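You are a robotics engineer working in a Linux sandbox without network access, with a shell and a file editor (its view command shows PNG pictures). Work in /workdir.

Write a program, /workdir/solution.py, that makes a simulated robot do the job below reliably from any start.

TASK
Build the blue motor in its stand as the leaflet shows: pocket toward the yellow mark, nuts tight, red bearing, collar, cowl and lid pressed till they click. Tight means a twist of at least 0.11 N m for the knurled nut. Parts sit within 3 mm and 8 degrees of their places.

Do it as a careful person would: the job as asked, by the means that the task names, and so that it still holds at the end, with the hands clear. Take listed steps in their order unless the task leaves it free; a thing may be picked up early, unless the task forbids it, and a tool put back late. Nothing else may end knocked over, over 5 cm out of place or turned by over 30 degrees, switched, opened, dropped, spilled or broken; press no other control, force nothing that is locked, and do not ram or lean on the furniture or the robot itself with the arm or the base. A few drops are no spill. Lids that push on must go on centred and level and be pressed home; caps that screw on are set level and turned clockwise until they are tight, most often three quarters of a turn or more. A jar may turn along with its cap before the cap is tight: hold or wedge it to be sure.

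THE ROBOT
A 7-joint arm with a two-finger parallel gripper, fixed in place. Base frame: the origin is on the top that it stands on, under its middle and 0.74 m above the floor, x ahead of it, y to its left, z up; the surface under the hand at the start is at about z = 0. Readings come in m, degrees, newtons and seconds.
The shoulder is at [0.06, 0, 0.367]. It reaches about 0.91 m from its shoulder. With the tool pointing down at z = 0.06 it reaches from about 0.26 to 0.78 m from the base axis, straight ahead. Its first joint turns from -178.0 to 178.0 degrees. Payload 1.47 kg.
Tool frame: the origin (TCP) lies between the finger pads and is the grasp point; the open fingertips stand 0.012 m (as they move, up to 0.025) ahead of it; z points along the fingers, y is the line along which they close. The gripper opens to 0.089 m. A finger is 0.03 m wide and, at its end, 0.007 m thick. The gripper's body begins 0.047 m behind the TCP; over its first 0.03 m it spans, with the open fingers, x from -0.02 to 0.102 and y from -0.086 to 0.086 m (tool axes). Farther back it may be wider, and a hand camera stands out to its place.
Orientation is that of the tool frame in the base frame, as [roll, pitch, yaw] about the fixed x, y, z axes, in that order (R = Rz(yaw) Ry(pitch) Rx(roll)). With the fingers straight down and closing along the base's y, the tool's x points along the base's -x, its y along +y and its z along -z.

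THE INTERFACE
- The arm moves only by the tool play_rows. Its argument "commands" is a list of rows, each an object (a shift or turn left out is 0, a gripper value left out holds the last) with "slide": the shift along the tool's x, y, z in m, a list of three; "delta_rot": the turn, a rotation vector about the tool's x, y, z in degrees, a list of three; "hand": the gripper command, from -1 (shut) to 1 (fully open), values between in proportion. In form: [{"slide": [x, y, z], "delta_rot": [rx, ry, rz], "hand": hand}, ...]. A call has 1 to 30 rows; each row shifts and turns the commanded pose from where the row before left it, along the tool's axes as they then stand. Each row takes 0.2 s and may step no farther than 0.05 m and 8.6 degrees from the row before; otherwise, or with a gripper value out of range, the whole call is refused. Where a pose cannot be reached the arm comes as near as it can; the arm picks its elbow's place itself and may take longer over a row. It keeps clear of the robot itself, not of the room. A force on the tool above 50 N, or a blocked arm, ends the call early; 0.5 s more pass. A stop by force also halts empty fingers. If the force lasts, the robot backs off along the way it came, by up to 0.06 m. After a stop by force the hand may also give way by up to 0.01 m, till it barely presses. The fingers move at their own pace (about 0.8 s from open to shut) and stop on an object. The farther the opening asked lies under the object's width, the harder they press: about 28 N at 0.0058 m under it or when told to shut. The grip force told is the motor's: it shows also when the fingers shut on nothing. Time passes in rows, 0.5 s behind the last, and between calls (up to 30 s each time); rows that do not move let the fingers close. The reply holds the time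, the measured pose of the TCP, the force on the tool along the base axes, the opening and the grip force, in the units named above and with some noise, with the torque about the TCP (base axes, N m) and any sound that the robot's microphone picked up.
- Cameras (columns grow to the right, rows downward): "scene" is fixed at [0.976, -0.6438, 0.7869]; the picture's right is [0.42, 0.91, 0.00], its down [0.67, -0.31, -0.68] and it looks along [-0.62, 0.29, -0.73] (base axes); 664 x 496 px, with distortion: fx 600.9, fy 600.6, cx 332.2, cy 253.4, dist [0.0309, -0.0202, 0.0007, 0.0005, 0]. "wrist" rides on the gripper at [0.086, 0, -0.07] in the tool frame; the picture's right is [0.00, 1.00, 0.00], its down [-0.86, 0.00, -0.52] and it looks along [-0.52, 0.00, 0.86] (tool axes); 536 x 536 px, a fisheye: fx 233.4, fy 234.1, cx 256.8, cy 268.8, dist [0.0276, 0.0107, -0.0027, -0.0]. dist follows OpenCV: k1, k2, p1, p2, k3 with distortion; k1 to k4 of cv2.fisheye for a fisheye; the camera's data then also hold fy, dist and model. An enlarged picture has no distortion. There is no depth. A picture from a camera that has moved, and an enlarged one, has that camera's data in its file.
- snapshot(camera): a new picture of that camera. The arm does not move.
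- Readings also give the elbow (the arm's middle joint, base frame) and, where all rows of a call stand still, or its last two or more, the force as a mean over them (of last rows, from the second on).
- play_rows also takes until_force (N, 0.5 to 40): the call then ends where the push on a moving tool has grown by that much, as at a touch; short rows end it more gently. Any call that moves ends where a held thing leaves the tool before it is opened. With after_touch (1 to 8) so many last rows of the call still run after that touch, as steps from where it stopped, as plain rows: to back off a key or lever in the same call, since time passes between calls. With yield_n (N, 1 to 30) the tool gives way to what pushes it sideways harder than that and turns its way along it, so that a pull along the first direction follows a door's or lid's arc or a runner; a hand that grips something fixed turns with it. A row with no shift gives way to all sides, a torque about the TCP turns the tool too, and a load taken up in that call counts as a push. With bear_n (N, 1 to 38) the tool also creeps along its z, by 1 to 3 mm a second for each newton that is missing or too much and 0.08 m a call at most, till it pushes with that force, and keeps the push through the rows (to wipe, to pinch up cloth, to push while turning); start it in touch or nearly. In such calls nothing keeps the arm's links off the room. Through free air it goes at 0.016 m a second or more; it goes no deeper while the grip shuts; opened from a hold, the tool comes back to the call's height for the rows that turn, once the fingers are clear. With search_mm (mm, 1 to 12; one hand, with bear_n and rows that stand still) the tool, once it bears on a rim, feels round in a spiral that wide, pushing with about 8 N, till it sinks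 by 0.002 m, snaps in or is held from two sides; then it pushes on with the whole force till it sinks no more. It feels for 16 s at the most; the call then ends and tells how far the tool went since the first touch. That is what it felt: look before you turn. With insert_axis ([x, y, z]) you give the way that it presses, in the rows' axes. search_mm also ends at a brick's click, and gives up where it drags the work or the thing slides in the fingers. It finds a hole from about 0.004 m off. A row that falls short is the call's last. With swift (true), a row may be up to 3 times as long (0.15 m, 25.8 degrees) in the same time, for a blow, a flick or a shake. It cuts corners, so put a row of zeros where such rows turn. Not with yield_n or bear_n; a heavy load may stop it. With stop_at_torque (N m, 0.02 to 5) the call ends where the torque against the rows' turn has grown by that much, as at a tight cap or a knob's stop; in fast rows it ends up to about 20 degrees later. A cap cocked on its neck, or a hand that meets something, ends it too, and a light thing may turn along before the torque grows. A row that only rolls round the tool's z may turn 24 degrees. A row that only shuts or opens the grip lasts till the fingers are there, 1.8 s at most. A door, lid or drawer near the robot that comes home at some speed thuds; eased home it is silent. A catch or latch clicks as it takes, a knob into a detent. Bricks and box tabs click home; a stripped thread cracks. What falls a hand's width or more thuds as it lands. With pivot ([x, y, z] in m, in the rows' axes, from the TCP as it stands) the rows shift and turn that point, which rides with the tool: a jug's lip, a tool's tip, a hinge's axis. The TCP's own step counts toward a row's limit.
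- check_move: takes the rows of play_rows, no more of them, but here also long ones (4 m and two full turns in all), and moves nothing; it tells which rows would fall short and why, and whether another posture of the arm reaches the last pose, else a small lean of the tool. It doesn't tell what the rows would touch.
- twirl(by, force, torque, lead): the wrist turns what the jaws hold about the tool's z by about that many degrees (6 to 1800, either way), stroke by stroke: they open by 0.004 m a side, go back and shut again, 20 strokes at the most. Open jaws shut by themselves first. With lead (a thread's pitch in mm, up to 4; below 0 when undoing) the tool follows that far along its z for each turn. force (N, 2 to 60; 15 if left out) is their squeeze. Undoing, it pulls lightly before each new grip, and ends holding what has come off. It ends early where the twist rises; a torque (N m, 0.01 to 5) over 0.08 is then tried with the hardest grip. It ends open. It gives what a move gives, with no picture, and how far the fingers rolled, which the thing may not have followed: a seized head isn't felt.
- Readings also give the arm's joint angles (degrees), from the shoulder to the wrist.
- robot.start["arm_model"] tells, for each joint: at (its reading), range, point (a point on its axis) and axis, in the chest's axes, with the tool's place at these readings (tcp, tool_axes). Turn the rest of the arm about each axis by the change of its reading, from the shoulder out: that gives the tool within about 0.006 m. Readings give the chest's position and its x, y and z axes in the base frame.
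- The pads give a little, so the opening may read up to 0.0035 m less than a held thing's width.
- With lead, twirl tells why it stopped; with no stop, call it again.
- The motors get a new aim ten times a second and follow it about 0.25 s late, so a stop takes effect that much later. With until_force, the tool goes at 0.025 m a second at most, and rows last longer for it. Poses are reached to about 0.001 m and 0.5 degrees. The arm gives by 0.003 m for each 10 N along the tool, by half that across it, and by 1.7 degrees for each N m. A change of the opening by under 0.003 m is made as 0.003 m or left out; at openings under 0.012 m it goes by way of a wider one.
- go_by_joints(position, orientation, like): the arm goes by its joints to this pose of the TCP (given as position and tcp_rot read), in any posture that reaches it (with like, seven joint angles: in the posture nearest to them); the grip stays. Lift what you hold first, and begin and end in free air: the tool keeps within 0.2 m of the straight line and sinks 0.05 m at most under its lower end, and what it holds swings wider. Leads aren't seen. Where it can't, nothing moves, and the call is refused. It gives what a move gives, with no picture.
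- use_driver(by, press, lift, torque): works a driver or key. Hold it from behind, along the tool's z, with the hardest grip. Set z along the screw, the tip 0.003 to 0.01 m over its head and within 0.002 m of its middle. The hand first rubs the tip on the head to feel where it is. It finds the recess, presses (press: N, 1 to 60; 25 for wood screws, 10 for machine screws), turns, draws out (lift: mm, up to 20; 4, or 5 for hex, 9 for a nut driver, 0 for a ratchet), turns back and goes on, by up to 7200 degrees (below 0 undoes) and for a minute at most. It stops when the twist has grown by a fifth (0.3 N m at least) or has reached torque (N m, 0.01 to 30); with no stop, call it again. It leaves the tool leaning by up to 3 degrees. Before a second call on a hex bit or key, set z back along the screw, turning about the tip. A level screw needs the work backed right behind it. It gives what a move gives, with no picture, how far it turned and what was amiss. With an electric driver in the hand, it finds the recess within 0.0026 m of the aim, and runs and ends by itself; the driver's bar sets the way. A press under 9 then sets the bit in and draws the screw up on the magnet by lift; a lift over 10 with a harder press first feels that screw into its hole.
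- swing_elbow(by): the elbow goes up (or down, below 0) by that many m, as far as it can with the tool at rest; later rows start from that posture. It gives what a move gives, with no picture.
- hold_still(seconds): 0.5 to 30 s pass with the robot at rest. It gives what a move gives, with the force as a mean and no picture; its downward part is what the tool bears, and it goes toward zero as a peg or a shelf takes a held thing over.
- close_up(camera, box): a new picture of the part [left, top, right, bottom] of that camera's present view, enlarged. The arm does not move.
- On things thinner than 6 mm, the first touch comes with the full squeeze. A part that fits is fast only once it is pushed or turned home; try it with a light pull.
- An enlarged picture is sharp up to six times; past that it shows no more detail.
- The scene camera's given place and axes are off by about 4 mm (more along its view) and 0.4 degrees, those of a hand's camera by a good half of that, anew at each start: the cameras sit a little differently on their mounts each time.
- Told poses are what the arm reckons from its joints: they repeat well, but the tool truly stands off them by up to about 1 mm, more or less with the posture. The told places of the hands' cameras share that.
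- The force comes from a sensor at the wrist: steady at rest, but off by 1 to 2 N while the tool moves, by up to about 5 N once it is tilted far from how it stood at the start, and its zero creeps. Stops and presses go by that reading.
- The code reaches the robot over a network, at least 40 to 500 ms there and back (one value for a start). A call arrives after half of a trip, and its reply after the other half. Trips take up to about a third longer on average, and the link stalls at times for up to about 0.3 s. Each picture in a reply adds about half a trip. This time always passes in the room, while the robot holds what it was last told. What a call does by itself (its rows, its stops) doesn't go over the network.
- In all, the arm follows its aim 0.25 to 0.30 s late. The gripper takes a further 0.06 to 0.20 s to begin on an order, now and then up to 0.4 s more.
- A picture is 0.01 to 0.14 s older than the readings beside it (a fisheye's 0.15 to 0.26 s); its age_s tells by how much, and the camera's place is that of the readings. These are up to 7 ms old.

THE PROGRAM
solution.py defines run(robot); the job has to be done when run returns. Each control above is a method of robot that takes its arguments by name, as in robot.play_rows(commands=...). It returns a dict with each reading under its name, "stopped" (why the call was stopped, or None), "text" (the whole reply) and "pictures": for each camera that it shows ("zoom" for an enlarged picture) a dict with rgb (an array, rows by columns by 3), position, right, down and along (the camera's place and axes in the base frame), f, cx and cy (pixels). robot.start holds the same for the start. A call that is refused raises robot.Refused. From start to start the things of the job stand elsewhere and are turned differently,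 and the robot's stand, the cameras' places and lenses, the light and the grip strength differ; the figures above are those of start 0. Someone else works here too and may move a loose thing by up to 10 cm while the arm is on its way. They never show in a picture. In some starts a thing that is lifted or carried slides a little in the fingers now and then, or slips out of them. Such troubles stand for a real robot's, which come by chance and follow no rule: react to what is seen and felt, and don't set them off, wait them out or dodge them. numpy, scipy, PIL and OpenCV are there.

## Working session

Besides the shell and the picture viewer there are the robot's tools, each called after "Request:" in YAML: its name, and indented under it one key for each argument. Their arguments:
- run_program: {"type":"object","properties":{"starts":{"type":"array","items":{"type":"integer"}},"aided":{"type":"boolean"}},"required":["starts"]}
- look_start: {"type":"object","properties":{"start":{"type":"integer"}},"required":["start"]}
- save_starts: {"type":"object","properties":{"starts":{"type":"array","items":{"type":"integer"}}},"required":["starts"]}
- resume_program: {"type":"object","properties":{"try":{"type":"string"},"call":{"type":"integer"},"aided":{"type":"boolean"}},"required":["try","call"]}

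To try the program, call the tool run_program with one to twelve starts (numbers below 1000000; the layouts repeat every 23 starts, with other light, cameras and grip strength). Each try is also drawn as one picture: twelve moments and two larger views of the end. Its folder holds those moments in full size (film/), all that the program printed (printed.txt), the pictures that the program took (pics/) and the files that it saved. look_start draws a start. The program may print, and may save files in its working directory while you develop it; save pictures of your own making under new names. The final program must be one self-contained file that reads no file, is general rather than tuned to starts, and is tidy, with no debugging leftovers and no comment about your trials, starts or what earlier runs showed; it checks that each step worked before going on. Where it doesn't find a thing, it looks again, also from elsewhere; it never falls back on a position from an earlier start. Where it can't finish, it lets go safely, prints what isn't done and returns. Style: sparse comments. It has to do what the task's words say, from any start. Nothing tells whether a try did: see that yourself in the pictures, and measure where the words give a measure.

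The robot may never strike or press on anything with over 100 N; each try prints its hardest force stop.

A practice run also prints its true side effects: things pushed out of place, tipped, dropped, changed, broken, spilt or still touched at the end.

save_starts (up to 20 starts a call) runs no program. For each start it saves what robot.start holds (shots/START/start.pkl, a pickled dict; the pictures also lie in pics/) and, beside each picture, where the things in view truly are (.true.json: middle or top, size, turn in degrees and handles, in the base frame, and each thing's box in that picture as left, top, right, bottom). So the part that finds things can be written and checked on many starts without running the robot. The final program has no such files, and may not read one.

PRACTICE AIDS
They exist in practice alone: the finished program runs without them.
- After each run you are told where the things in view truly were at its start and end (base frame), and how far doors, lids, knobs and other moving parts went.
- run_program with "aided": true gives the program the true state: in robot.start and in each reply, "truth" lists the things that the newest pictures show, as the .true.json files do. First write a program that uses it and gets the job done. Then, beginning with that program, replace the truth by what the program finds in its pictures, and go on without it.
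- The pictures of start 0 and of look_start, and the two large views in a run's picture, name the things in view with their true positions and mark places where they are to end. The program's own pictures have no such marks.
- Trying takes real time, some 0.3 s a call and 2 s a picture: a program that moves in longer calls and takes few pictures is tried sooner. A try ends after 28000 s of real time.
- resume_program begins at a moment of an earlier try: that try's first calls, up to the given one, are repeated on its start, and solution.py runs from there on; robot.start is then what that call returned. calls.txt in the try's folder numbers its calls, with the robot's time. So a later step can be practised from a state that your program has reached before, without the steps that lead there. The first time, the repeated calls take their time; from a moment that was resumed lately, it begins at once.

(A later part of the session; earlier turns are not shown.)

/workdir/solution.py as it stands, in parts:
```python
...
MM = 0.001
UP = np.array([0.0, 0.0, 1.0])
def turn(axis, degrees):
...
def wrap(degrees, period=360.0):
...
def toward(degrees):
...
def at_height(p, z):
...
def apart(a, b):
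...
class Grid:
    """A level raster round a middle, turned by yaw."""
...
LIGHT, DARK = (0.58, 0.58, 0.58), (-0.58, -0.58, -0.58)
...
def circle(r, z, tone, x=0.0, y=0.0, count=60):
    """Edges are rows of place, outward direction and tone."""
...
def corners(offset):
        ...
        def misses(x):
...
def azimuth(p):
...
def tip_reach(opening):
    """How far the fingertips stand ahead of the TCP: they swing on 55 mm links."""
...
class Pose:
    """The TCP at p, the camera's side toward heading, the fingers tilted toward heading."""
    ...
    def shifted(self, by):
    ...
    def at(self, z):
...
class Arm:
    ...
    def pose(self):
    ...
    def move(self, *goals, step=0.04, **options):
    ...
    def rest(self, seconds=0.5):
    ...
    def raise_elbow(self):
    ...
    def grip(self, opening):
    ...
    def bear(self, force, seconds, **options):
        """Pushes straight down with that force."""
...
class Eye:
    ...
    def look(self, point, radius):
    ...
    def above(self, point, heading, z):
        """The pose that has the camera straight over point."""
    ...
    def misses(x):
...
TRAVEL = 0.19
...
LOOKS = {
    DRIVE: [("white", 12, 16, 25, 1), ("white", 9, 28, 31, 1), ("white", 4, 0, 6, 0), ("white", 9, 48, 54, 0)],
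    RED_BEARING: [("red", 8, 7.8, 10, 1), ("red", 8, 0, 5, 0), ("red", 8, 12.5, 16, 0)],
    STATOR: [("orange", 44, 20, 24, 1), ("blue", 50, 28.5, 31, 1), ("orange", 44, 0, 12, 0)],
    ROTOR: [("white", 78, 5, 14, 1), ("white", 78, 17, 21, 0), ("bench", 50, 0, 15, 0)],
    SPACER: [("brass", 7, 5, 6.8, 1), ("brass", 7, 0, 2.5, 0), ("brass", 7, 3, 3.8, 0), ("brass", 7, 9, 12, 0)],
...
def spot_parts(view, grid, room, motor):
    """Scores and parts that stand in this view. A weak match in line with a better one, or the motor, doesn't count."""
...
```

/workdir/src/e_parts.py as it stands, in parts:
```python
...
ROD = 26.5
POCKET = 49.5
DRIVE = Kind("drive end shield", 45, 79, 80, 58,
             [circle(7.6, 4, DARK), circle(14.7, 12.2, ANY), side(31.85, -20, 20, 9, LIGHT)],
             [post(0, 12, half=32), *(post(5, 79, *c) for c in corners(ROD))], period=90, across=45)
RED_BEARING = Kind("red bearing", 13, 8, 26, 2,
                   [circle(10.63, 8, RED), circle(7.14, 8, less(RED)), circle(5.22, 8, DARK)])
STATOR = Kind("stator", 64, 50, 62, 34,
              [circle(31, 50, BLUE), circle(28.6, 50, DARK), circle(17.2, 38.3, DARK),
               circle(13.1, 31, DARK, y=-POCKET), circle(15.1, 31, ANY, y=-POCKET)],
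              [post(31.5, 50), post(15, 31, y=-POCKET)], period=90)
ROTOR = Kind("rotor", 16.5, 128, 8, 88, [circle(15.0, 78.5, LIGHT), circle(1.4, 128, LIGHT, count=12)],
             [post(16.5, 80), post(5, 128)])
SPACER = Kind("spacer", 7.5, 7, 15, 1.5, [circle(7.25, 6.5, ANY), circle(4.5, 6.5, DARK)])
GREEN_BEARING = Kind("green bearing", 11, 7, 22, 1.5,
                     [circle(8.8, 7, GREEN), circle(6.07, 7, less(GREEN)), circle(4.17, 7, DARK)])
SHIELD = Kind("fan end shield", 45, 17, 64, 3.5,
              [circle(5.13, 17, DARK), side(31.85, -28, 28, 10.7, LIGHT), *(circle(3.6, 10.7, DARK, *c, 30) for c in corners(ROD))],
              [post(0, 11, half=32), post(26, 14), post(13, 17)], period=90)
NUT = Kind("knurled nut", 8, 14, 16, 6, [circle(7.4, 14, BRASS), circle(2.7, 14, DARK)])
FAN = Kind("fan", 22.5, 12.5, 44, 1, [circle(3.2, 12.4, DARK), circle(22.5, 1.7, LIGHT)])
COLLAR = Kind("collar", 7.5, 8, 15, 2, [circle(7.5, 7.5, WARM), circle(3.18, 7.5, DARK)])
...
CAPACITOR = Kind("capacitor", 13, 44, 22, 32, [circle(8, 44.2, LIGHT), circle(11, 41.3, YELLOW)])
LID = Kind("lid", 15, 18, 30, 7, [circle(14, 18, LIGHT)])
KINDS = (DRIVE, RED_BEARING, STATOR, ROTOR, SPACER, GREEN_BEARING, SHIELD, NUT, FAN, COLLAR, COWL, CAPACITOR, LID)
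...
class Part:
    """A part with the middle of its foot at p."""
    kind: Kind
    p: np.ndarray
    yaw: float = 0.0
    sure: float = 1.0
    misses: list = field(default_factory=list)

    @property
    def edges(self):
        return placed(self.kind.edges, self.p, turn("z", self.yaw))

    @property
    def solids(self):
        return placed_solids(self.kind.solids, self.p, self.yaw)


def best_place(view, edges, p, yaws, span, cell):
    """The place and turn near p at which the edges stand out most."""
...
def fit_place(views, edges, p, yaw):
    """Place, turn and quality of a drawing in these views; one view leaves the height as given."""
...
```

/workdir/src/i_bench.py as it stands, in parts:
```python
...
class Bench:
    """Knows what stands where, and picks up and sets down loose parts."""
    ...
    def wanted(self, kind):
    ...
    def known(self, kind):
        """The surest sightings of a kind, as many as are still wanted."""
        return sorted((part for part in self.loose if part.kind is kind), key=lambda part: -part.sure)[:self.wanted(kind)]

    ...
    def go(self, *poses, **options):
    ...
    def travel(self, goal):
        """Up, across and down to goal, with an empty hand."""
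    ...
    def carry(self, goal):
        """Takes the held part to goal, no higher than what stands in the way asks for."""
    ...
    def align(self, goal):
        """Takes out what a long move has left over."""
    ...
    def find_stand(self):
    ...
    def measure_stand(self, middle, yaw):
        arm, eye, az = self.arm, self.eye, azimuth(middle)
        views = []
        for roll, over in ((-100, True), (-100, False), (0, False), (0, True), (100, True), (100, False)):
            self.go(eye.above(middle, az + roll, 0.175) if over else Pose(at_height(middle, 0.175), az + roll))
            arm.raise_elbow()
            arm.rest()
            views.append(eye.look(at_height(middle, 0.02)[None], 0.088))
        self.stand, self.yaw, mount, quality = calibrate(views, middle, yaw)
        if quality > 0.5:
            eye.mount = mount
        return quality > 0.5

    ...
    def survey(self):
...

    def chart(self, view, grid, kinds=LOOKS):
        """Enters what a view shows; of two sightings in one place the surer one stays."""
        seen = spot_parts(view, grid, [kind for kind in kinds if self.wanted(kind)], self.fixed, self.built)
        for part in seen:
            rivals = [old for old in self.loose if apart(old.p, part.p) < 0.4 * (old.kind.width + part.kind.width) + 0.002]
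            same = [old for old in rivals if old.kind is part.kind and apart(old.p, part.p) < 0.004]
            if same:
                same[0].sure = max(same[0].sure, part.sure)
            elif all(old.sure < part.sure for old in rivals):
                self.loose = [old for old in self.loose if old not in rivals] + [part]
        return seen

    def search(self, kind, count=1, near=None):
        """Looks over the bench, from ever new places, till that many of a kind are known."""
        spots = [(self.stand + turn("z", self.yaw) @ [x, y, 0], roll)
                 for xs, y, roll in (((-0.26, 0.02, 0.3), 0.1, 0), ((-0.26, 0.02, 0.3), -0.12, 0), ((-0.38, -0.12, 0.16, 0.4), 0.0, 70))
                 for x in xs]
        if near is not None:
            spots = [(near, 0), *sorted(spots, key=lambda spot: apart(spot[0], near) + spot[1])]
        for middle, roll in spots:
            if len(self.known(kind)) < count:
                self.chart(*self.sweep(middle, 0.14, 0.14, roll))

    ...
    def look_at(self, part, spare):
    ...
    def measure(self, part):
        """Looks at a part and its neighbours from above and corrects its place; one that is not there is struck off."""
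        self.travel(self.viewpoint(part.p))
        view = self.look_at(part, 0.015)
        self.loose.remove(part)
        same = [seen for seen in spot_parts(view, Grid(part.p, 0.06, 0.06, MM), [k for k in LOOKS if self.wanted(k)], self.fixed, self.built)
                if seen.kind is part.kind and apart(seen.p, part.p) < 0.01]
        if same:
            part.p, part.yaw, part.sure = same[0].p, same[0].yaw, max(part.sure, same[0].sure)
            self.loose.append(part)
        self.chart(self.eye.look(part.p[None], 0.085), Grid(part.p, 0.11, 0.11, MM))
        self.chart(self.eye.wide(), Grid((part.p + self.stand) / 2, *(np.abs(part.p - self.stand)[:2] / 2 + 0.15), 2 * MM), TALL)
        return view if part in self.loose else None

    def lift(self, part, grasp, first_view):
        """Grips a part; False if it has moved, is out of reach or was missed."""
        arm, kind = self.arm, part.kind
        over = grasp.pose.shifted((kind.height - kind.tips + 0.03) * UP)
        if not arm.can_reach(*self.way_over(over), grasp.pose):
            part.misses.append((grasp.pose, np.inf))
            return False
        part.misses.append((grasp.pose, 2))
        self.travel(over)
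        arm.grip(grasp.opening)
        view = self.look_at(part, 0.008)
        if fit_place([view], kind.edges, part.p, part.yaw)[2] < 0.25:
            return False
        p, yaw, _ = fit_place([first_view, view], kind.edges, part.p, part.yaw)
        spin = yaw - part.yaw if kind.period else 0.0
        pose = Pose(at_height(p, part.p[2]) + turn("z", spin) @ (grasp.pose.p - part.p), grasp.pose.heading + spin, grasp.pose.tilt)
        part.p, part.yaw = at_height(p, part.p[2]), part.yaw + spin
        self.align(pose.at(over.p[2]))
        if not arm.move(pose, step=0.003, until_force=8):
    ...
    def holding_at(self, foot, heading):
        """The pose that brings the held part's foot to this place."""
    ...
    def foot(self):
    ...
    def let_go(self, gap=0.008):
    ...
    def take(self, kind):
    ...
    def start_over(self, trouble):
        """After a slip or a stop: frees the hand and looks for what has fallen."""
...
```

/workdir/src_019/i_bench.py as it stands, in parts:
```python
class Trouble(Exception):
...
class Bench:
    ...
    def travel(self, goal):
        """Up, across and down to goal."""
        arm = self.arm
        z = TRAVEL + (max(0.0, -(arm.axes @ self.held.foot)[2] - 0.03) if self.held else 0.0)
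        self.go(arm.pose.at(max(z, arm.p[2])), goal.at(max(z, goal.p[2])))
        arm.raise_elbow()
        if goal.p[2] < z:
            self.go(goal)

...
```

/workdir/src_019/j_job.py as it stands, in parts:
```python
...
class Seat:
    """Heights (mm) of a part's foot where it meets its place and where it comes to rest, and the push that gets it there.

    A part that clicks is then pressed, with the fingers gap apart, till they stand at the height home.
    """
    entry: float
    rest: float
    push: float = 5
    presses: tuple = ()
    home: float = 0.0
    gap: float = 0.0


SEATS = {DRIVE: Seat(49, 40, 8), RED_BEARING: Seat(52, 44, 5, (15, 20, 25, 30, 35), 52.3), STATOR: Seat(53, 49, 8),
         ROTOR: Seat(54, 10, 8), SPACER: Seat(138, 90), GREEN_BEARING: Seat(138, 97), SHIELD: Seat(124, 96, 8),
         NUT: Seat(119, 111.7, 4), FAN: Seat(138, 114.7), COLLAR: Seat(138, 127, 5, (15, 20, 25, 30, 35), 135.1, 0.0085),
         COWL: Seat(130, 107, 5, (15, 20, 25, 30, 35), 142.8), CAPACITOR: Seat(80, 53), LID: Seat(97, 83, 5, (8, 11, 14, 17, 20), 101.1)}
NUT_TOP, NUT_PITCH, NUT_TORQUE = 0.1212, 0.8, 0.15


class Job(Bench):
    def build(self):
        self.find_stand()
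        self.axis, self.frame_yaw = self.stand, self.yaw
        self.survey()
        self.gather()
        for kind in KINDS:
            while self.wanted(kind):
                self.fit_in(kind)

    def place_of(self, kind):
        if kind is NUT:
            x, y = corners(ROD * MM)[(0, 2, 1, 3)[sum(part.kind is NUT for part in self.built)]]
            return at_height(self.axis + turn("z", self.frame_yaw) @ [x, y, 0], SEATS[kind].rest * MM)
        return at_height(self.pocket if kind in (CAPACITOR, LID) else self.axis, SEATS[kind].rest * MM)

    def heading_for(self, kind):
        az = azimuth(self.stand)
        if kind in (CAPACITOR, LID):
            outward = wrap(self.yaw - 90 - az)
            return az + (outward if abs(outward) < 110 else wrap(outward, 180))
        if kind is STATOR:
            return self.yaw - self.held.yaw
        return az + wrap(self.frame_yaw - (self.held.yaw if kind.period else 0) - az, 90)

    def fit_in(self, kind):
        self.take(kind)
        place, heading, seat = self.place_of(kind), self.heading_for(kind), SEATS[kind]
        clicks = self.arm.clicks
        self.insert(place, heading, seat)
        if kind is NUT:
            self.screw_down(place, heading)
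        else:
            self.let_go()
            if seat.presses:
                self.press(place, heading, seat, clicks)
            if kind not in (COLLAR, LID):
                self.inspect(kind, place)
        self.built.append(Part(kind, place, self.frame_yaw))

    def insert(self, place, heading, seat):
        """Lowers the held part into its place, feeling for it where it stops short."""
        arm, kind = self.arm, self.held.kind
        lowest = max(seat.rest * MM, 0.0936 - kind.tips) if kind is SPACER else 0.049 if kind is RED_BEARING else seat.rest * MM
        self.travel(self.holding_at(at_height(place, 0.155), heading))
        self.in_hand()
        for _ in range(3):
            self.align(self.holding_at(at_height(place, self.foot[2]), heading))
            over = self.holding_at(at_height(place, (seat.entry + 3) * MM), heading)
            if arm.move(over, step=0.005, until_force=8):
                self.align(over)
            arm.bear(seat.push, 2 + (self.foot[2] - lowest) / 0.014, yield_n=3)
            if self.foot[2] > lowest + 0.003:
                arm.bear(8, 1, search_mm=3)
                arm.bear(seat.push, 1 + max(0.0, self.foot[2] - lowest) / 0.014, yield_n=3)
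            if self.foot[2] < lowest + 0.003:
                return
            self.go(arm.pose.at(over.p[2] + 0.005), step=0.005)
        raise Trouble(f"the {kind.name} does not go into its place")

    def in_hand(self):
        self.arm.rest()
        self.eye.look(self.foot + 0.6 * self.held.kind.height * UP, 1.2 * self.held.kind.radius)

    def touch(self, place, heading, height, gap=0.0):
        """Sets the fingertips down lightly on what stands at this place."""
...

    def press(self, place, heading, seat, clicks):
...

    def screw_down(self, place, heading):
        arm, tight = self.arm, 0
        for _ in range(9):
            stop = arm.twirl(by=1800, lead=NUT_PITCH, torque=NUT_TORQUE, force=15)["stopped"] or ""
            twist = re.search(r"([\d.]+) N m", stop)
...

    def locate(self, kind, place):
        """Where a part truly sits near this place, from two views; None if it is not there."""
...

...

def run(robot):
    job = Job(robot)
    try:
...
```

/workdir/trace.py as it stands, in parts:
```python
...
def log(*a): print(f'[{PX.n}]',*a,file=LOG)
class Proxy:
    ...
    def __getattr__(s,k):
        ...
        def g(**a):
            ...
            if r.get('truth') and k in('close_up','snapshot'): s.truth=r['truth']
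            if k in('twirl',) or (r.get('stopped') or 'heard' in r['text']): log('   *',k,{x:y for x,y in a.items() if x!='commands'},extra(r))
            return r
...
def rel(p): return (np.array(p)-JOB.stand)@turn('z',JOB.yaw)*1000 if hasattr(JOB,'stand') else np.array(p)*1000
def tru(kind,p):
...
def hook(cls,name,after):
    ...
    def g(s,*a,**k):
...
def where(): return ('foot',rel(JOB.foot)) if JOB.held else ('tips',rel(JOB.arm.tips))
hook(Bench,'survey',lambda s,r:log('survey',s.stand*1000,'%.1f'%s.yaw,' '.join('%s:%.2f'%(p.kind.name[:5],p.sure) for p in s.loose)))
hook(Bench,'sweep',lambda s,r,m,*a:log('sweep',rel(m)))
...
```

```bash
cd /workdir && python3 - <<'P'
def sub(f,a,b,n=1):
    s=open(f).read(); assert s.count(a)>=1,(f,a); open(f,'w').write(s.replace(a,b))
sub('src/e_parts.py','''    misses: list = field(default_factory=list)

''','''    doubts: int = 0
    misses: list = field(default_factory=list)

    @property
    def trust(self):
        return self.sure - 0.2 * self.doubts

''')
f='src/i_bench.py'
sub(f,'''        return sorted((part for part in self.loose if part.kind is kind), key=lambda part: -part.sure)[:self.wanted(kind)]''',
'''        return sorted((part for part in self.loose if part.kind is kind and part.sure), key=lambda part: -part.trust)[:self.wanted(kind)]''')
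sub(f,'''            if len(self.known(kind)) < count:''','''            if sum(part.trust > 0.3 for part in self.known(kind)) < count:''')
sub(f,'''        self.loose.remove(part)
        same = [seen for seen in spot_parts(view, Grid(part.p, 0.06, 0.06, MM), [k for k in LOOKS if self.wanted(k)], self.fixed, self.built)
                if seen.kind is part.kind and apart(seen.p, part.p) < 0.01]
        if same:
            part.p, part.yaw, part.sure = same[0].p, same[0].yaw, max(part.sure, same[0].sure)
            self.loose.append(part)
''','''        same = [seen for seen in self.spot(view, Grid(part.p, 0.06, 0.06, MM)) if seen.kind is part.kind and apart(seen.p, part.p) < 0.01]
        if same:
            part.p, part.yaw, part.sure = same[0].p, same[0].yaw, max(part.sure, same[0].sure)
        else:
            part.sure, part.doubts = 0.0, part.doubts + 1
''')
sub(f,'''        return view if part in self.loose else None''','''        return view if same and part in self.loose else None''')
sub(f,'''    def chart(self, view, grid, kinds=LOOKS):
        """Enters what a view shows; of two sightings in one place the surer one stays."""
        seen = spot_parts(view, grid, [kind for kind in kinds if self.wanted(kind)], self.fixed, self.built)
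        for part in seen:
''','''    def spot(self, view, grid, kinds=LOOKS):
        return spot_parts(view, grid, [kind for kind in kinds if self.wanted(kind)], self.fixed, self.built)

    def chart(self, view, grid, kinds=LOOKS):
        """Enters what a view shows; of two sightings in one place the surer one stays."""
        for part in self.spot(view, grid, kinds):
''')
sub(f,'''rivals] + [part]
        return seen
''','''rivals] + [part]
''')
sub(f,'''            arm.grip(grasp.opening)
            return False''','''            part.doubts += 1
            arm.grip(grasp.opening)
            return False''')
f='src/j_job.py'
s=open(f).read()
i=s.index('class Job'); j=s.index('    def touch(')
s=s[:i]+'''class Job(Bench):
    def build(self):
        self.find_stand()
        self.frame = Part(DRIVE, self.stand, self.yaw)
        self.survey()
        self.persist(self.clear_stand)
        for kind in KINDS:
            while self.wanted(kind):
                self.persist(self.fit_in, kind)

    def persist(self, step, *args):
        for _ in range(4):
            try:
                return step(*args)
            except (Slipped, Blocked) as trouble:
                self.start_over(trouble)
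        step(*args)

    def place_of(self, kind):
        if kind is NUT:
            x, y = corners(ROD * MM)[(0, 2, 1, 3)[sum(part.kind is NUT for part in self.built)]]
            p = self.frame.p + turn("z", self.frame.yaw) @ [x, y, 0]
        elif kind in (CAPACITOR, LID):
            p = self.pocket
        else:
            p = self.shaft if kind in (SPACER, GREEN_BEARING, FAN, COLLAR) else self.frame.p
        return at_height(p, SEATS[kind].rest * MM)

    def square_heading(self, offset=0.0):
        az = azimuth(self.stand)
        return az + wrap(self.frame.yaw - offset - az, 90)

    def heading_for(self, kind):
        if kind in (CAPACITOR, LID):
            outward = wrap(self.yaw - 90 - azimuth(self.stand))
            return azimuth(self.stand) + (outward if abs(outward) < 110 else wrap(outward, 180))
        if kind is STATOR:
            return self.yaw - self.held.yaw
        return self.square_heading(self.held.yaw if kind.period else 0.0)

    def fit_in(self, kind):
        self.take(kind)
        first = self.in_hand()
        place, heading, seat = self.place_of(kind), self.heading_for(kind), SEATS[kind]
        self.carry(self.holding_at(at_height(place, self.hover(kind)), heading))
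        self.arm.raise_elbow()
        second = self.in_hand()
        self.held.foot[1] = np.clip((first[0][1] + second[0][1]) / 2, -1.5 * MM, 1.5 * MM)
        clicks = self.arm.clicks
        self.insert(place, heading, seat)
        if kind is NUT:
            self.screw_down(place, heading)
        else:
            self.let_go()
            if seat.presses:
                self.press(place, heading, seat, clicks)
            self.inspect(kind, place)
        self.built.append(Part(kind, place, self.frame.yaw))

    def hover(self, kind):
        return max([0.05] + [part.p[2] + part.kind.height for part in self.built]) + 0.015

    def in_hand(self):
        """Where the camera sees the held part's foot in the tool frame, its turn against the hand, and how well."""
        arm, held = self.arm, self.held
        arm.rest()
        part = Part(held.kind, self.foot, arm.pose.heading + held.yaw)
        view, edges = self.eye.look(part.edges, 0.008), held.kind.edges
        p, yaw, quality = fit_place([view], edges, *best_place(view, edges, part.p, [part.yaw], 6 * MM, 0.75 * MM))
        return (p - arm.p) @ arm.axes, yaw - arm.pose.heading, quality

    def insert(self, place, heading, seat):
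        """Lowers the held part into its place, feeling for it where it stops short."""
        arm, kind = self.arm, self.held.kind
        lowest = max(seat.rest * MM, seat.floor * MM - kind.tips)
        for _ in range(3):
            self.align(self.holding_at(at_height(place, self.foot[2]), heading))
            over = self.holding_at(at_height(place, (seat.entry + 3) * MM), heading)
            if arm.move(over, step=0.005, until_force=8):
                self.align(over)
            arm.bear(seat.push, 2 + (self.foot[2] - lowest) / 0.014, yield_n=3)
            if self.foot[2] > lowest + 0.003:
                arm.bear(8, 1, search_mm=3)
                arm.bear(seat.push, 1 + max(0.0, self.foot[2] - lowest) / 0.014, yield_n=3)
            if self.foot[2] < lowest + 0.003:
                return
            self.go(arm.pose.at(over.p[2] + 0.005), step=0.005)
        raise Trouble(f"the {kind.name} does not go into its place")

'''+s[j:]
s=s.replace('''        arm = self.arm
        arm.grip(gap)
        over = Pose(at_height(place, height + 0.007 + tip_reach(gap)), heading)
        self.travel(over.shifted(0.015 * UP))
''','''        arm = self.arm
        over = Pose(at_height(place, height + 0.007 + tip_reach(gap)), heading)
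        self.go(arm.pose.at(max(TRAVEL, arm.p[2])))
        arm.grip(gap)
        self.travel(over.shifted(0.015 * UP))
''')
s=s.replace('''        arm, tight = self.arm, 0
''','''        arm, tight = self.arm, 0
        arm.holding = 0.0
''')
s=s.replace('''    A part that clicks''','''    The fingertips can go no lower than floor. A part that clicks''').replace('''    gap: float = 0.0
''','''    gap: float = 0.0
    floor: float = 0.0
''').replace('(15, 20, 25, 30, 35), 52.3)','(15, 20, 25, 30, 35), 52.3, floor=53)').replace('Seat(138, 90)','Seat(138, 90, floor=93.6)')
s=s.replace('''        self.stand,''','''        self.stand,''')
i=s.index('    def locate('); j=s.index('def run(')
s=s[:i]+'''    def locate(self, kind, place, back):
        """Where a part sits near this place, and the view of it from above."""
        part = Part(kind, place, self.yaw if kind is STATOR else self.frame.yaw)
        heading = self.heading_for(kind) if kind in (CAPACITOR, LID) else self.square_heading()
        self.travel(self.eye.above(place - back * toward(heading), heading, TRAVEL))
        view = self.look_at(part, 0.008)
        yaws = part.yaw + np.arange(-12, 13, 3) * bool(kind.period)
        return Part(kind, *fit_place([view], kind.edges, *best_place(view, kind.edges, place, np.unique(yaws), 4 * MM, 0.75 * MM))), view

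    def inspect(self, kind, place):
        """Makes sure that a part sits in its place, and takes the next ones' places from it."""
        for back in (0.0, 0.02, -0.015):
            part, view = self.locate(kind, place, back)
            if part.sure > 0.3:
                break
        else:
            raise Trouble(f"the {kind.name} does not sit in its place")
        if kind in (DRIVE, SHIELD):
            self.frame = part
        elif kind is RED_BEARING:
            self.frame.p = part.p
        elif kind is STATOR:
            self.pocket = part.p - POCKET * MM * toward(part.yaw + 90)
        elif kind is CAPACITOR:
            self.pocket = part.p
        if kind in (ROTOR, SPACER, SHIELD, FAN):
            tip, _, quality = fit_place([view], SHAFT_TIP, *best_place(view, SHAFT_TIP, at_height(part.p, 0), [0], 2 * MM, 0.25 * MM))
            self.shaft = tip if quality > 0.6 else part.p


'''+s[j:]
s=s.replace('NUT_TOP,','SHAFT_TIP = circle(1.4, 138, LIGHT, count=24)\nNUT_TOP,',1)
open(f,'w').write(s)

s=open('trace.py').read()
i=s.index("hook(Bench,'survey'"); j=s.index('_init=')
s=s[:i]+'''hook(Bench,'survey',lambda s,r:log('survey',s.stand*1000,'%.1f'%s.yaw,'mount',s.eye.mount*1000,' '.join('%s:%.2f'%(p.kind.name[:5],p.sure) for p in s.loose)) or pickle.dump((s.stand,s.yaw,s.eye.mount,s.eye.gain,s.fixed.leaflet,s.fixed.leaflet_yaw),open('cal.pkl','wb')))
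hook(Bench,'sweep',lambda s,r,m,*a:log('sweep',rel(m)))
hook(Bench,'measure',lambda s,r,p:log('measure' if r else 'measure MISS',p.kind.name,rel(p.p),'%.2f'%p.sure,tru(p.kind,p.p),'extra:',[(x.kind.name[:5],round(x.sure,2),rel(x.p).round()[:2].tolist()) for x in s.loose if x.sure and s.wanted(x.kind) and x not in s.known(x.kind)]))
hook(Bench,'lift',lambda s,r,p,g,v:log('lift' if r else 'lift FAIL',p.kind.name,rel(p.p),'cost %.1f tilt %d'%(g.cost,g.pose.tilt),'roll %.0f w %.1f'%(g.pose.roll,s.arm.opening*1000),s.held and s.held.foot*1000,'' if r else str(p.misses[-1][1])+tru(p.kind,p.p)))
hook(Bench,'set_down',lambda s,r,*a:log('set_down',rel(s.loose[-1].p)))
hook(Arm,'bear',lambda s,r,f,t,**k:log('  bear',f,*k,*where(),'w %.1f'%(s.opening*1000),r.get('mean force','')))
hook(Job,'in_hand',lambda s,r:log('  in hand',s.held.kind.name[:5],'d',(r[0]-s.held.foot)*1000,'yaw %.1f q %.2f'%(wrap(r[1]-s.held.yaw),r[2]),rel(s.foot),'w %.1f'%(s.arm.opening*1000),tru(s.held.kind,s.foot)))
hook(Job,'locate',lambda s,r,k,p,b:log('  locate',k.name,rel(r[0].p),'yaw %.1f q %.2f'%(wrap(r[0].yaw-s.yaw),r[0].sure),tru(k,p)))
hook(Job,'fit_in',lambda s,r,k:log('DONE',k.name,'t %.0f'%s.arm.reply['time'],'shaft',rel(s.shaft) if hasattr(s,'shaft') else ''))
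_so=Bench.start_over
def so(s,t):
    k=s.held and s.held.kind; p=s.held and s.foot
    log('TROUBLE',repr(t),k and k.name,s.held and rel(p)); print('!',type(t).__name__,k and k.name,s.held and rel(p)); _so(s,t); log('after',k and tru(k,p))
Bench.start_over=so
'''+s[j:]
s=s.replace("(r.get('stopped') or 'heard' in r['text'])","(r.get('stopped') or 'heard' in r['text'] or 'short' in r['text'] or 'out of reach' in r['text'])")
open('trace.py','w').write(s)
P
./mk.sh trace.py && python3 -m pyflakes solution.py | head; cat t6.py | head -40; cat truth.py | head -30
```

```text
from dev import *
TR=dict(zip('drive red stator rotor spacer green shield nut fan collar cowl cap lid'.split(),KINDS))
def parts_of(i):
    return [Part(TR[SH[t['name']]],at_height(t['centre'],0)+(0.0163*toward(t['yaw']+90) if 'stator' in t['name'] else 0),t['yaw']) for t in things(i) if t['name'] in SH]
def stand_of(i):
    s=start(i); G=Grid([0.45,0],0.5,0.75,0.002)
    best=max([(c[0],c[1],p) for p in s['pictures'].values() for c in stand_candidates(View(p,colour_gain(p['rgb'])),G)],key=lambda c:c[0])
    S=at_height(best[1],0); v=View(best[2],colour_gain(best[2]['rgb']))
    yaw=max((mark_yaw(View(p,colour_gain(p['rgb'])),S) for p in s['pictures'].values()),key=lambda c:c[1])[0]
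    return S,round(yaw/45)*45
if __name__=='__main__':
    L={}
    for i in range(23):
        S,yaw=stand_of(i); P=parts_of(i); L[i]=(S,yaw)
        q=np.array([(p.p-S)@turn('z',yaw) for p in P])*1000
        near=[(p.kind.name,(p.p[:2]*1000).round(),p.yaw) for p in P if apart(p.p,SHOULDER)<0.2]
        print(i,len(P),(S[:2]*1000).round(),yaw,'base',(-S@turn('z',yaw)*1000)[:2].round(),'x',q[:,0].min().round(),q[:,0].max().round(),'y',q[:,1].min().round(),q[:,1].max().round(),near,[t['name'] for t in things(i) if t['name'] not in SH])
    pickle.dump(L,open('layouts.pkl','wb'))
import pickle,json,numpy as np
def start(i): return pickle.load(open(f'/workdir/shots/{i}/start.pkl','rb'))
def things(i): return json.load(open(f'/workdir/shots/{i%23}/pics/000_scene.true.json'))['things']
SH={'drive end shield':'drive','blue motor stator':'stator','cage rotor':'rotor','bearing spacer':'spacer','green sealed bearing':'green','fan end shield':'shield','cooling fan':'fan','little yellow capacitor':'cap','red sealed bearing':'red','knurled nut':'nut','fan collar':'collar','blue fan cowl':'cowl','pocket lid':'lid'}
def load(path):
    import cv2
    p=json.load(open(path[:-4]+'.json'))
    for k in ('position','right','down','along','dist'):
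        if k in p: p[k]=np.array(p[k],float)
    p['rgb']=cv2.imread(path)[:,:,::-1].copy()
    return p
python3.13: No module named pyflakes
```

Request:
run_program:
  starts: [0,6,3]
  aided: true

```text
start 0: the program ran to its end; ended at 1939 s after 715 calls; force stops 0; side effects: none; picture: runs/023_start0/film.png
truly, at the start (base frame, m): drive end shield middle [0.232, -0.139, 0.04], turned 130.0 degrees; blue motor stator middle [0.117, -0.186, 0.025], turned -27.0 degrees; cage rotor middle [0.388, -0.349, 0.064], turned -56.0 degrees; bearing spacer middle [0.622, -0.367, 0.004], turned -162.0 degrees; green sealed bearing middle [0.708, -0.28, 0.004], turned 99.0 degrees; fan end shield middle [0.7, -0.354, 0.009], turned -89.0 degrees; cooling fan middle [0.468, -0.056, 0.006], turned -32.0 degrees; little yellow capacitor middle [0.503, -0.25, 0.022], turned 134.0 degrees; red sealed bearing middle [0.46, -0.371, 0.004], turned -106.0 degrees; knurled nut middle [0.487, -0.313, 0.007], turned -172.0 degrees; knurled nut middle [0.277, -0.411, 0.007], turned 16.0 degrees; knurled nut middle [0.532, -0.424, 0.007], turned -74.0 degrees; knurled nut middle [0.141, -0.415, 0.007], turned -118.0 degrees; fan collar middle [0.323, -0.165, 0.004], turned 43.0 degrees; blue fan cowl middle [0.571, -0.299, 0.018], turned -66.0 degrees; pocket lid middle [0.285, -0.31, 0.009], turned 15.0 degrees
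truly, at the end (base frame, m): drive end shield middle [0.4, -0.225, 0.08], turned 90.0 degrees; blue motor stator middle [0.399, -0.241, 0.074], turned -1.0 degrees; fan end shield middle [0.4, -0.224, 0.105], turned -91.0 degrees; cooling fan middle [0.4, -0.225, 0.121], turned -24.0 degrees; knurled nut middle [0.427, -0.198, 0.114], turned 157.0 degrees; knurled nut middle [0.373, -0.251, 0.114], turned 59.0 degrees; knurled nut middle [0.374, -0.198, 0.114], turned -62.0 degrees; knurled nut middle [0.426, -0.251, 0.114], turned -65.0 degrees; fan collar middle [0.4, -0.225, 0.131], turned 75.0 degrees; blue fan cowl middle [0.4, -0.224, 0.125], turned -36.0 degrees; pocket lid middle [0.399, -0.274, 0.092], turned -21.0 degrees; rotor rest middle [0.56, -0.165, 0.024], turned 0.0 degrees; leaflet middle [0.363, 0.099, 0.133], turned -3.0 degrees
built 16 calls 715 real 1351 cpu 57

start 6: the program ran to its end; ended at 1232 s after 1234 calls; force stops 0; side effects: none; picture: runs/023_start6/film.png
truly, at the start (base frame, m): drive end shield middle [0.3, 0.063, 0.04], turned -145.0 degrees; blue motor stator middle [0.178, 0.053, 0.025], turned 42.0 degrees; cage rotor middle [0.197, 0.151, 0.064], turned -139.0 degrees; bearing spacer middle [0.286, 0.228, 0.004], turned -64.0 degrees; green sealed bearing middle [0.456, 0.128, 0.004], turned 6.0 degrees; fan end shield middle [0.595, 0.362, 0.009], turned -134.0 degrees; cooling fan middle [0.698, 0.424, 0.006], turned 107.0 degrees; little yellow capacitor middle [0.531, 0.423, 0.022], turned 87.0 degrees; red sealed bearing middle [0.257, 0.002, 0.004], turned 58.0 degrees; knurled nut middle [0.23, 0.094, 0.007], turned 23.0 degrees; knurled nut middle [0.283, -0.056, 0.007],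 turned 95.0 degrees; knurled nut middle [0.369, 0.032, 0.007], turned -48.0 degrees; knurled nut middle [0.301, 0.296, 0.007], turned -27.0 degrees; fan collar middle [0.507, 0.175, 0.004], turned 164.0 degrees; blue fan cowl middle [0.588, 0.51, 0.018], turned -49.0 degrees; pocket lid middle [0.382, -0.045, 0.009], turned -62.0 degrees
truly, at the end (base frame, m): drive end shield middle [0.371, 0.194, 0.08], turned -135.0 degrees; blue motor stator middle [0.178, 0.053, 0.025], turned 42.0 degrees; cage rotor middle [0.197, 0.151, 0.064], turned -139.0 degrees; bearing spacer middle [0.265, 0.259, 0.004], turned -57.0 degrees; green sealed bearing middle [0.456, 0.128, 0.004], turned 6.0 degrees; fan end shield middle [0.595, 0.362, 0.009], turned -134.0 degrees; cooling fan middle [0.698, 0.424, 0.006], turned 107.0 degrees; little yellow capacitor middle [0.531, 0.423, 0.022], turned 87.0 degrees; red sealed bearing middle [0.371, 0.194, 0.048], turned 100.0 degrees; knurled nut middle [0.23, 0.094, 0.007], turned 23.0 degrees; knurled nut middle [0.283, -0.056, 0.007], turned 95.0 degrees; knurled nut middle [0.369, 0.032, 0.007], turned -48.0 degrees; knurled nut middle [0.301, 0.296, 0.007], turned -27.0 degrees; fan collar middle [0.507, 0.175, 0.004], turned 164.0 degrees; blue fan cowl middle [0.588, 0.51, 0.018], turned -49.0 degrees; pocket lid middle [0.382, -0.045, 0.009], turned -62.0 degrees
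Not finished: the stator could not be picked up
built 2 calls 1234 real 1174 cpu 300

start 3: the program ran to its end; ended at 442 s after 322 calls; force stops 0; side effects: none; picture: runs/023_start3/film.png
truly, at the start (base frame, m): drive end shield middle [-0.007, -0.348, 0.04], turned -79.0 degrees; blue motor stator middle [0.091, -0.186, 0.025], turned 123.0 degrees; cage rotor middle [0.373, -0.363, 0.064], turned -163.0 degrees; bearing spacer middle [0.209, -0.302, 0.004], turned 49.0 degrees; green sealed bearing middle [0.228, -0.341, 0.004], turned 50.0 degrees; fan end shield middle [0.209, -0.636, 0.009], turned -132.0 degrees; cooling fan middle [0.238, -0.543, 0.006], turned 37.0 degrees; little yellow capacitor middle [0.168, -0.233, 0.022], turned 5.0 degrees; red sealed bearing middle [0.135, -0.556, 0.004], turned 114.0 degrees; knurled nut middle [0.019, -0.527, 0.007], turned -86.0 degrees; knurled nut middle [0.103, -0.514, 0.007], turned -41.0 degrees; knurled nut middle [0.452, -0.7, 0.007], turned 25.0 degrees; knurled nut middle [0.104, -0.596, 0.007], turned -151.0 degrees; fan collar middle [0.268, -0.323, 0.004], turned 144.0 degrees; blue fan cowl middle [0.408, -0.595, 0.018], turned 55.0 degrees; pocket lid middle [0.244, -0.255, 0.009], turned 65.0 degrees
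truly, at the end (base frame, m): drive end shield middle [0.159, -0.406, 0.08], turned -45.0 degrees; blue motor stator middle [0.147, -0.418, 0.074], turned -45.0 degrees; cage rotor middle [0.159, -0.406, 0.074], turned -160.0 degrees; bearing spacer middle [0.159, -0.407, 0.094], turned 68.0 degrees; green sealed bearing middle [0.159, -0.406, 0.101], turned 69.0 degrees; fan end shield middle [0.209, -0.636, 0.009], turned -132.0 degrees; cooling fan middle [0.238, -0.543, 0.006], turned 37.0 degrees; little yellow capacitor middle [0.168, -0.233, 0.022], turned 5.0 degrees; knurled nut middle [0.019, -0.527, 0.007], turned -86.0 degrees; knurled nut middle [0.103, -0.514, 0.007], turned -41.0 degrees; knurled nut middle [0.452, -0.7, 0.007], turned 25.0 degrees; knurled nut middle [0.104, -0.596, 0.007], turned -151.0 degrees; fan collar middle [0.268, -0.323, 0.004], turned 144.0 degrees; blue fan cowl middle [0.408, -0.595, 0.018], turned 55.0 degrees; pocket lid middle [0.244, -0.255, 0.009], turned 65.0 degrees; rotor rest middle [0.315, -0.477, 0.024], turned -45.0 degrees
! Slipped drive end shield [-97.  -57.   39.4]
Not finished: the green bearing does not sit in its place
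built 5 calls 322 real 309 cpu 40
```

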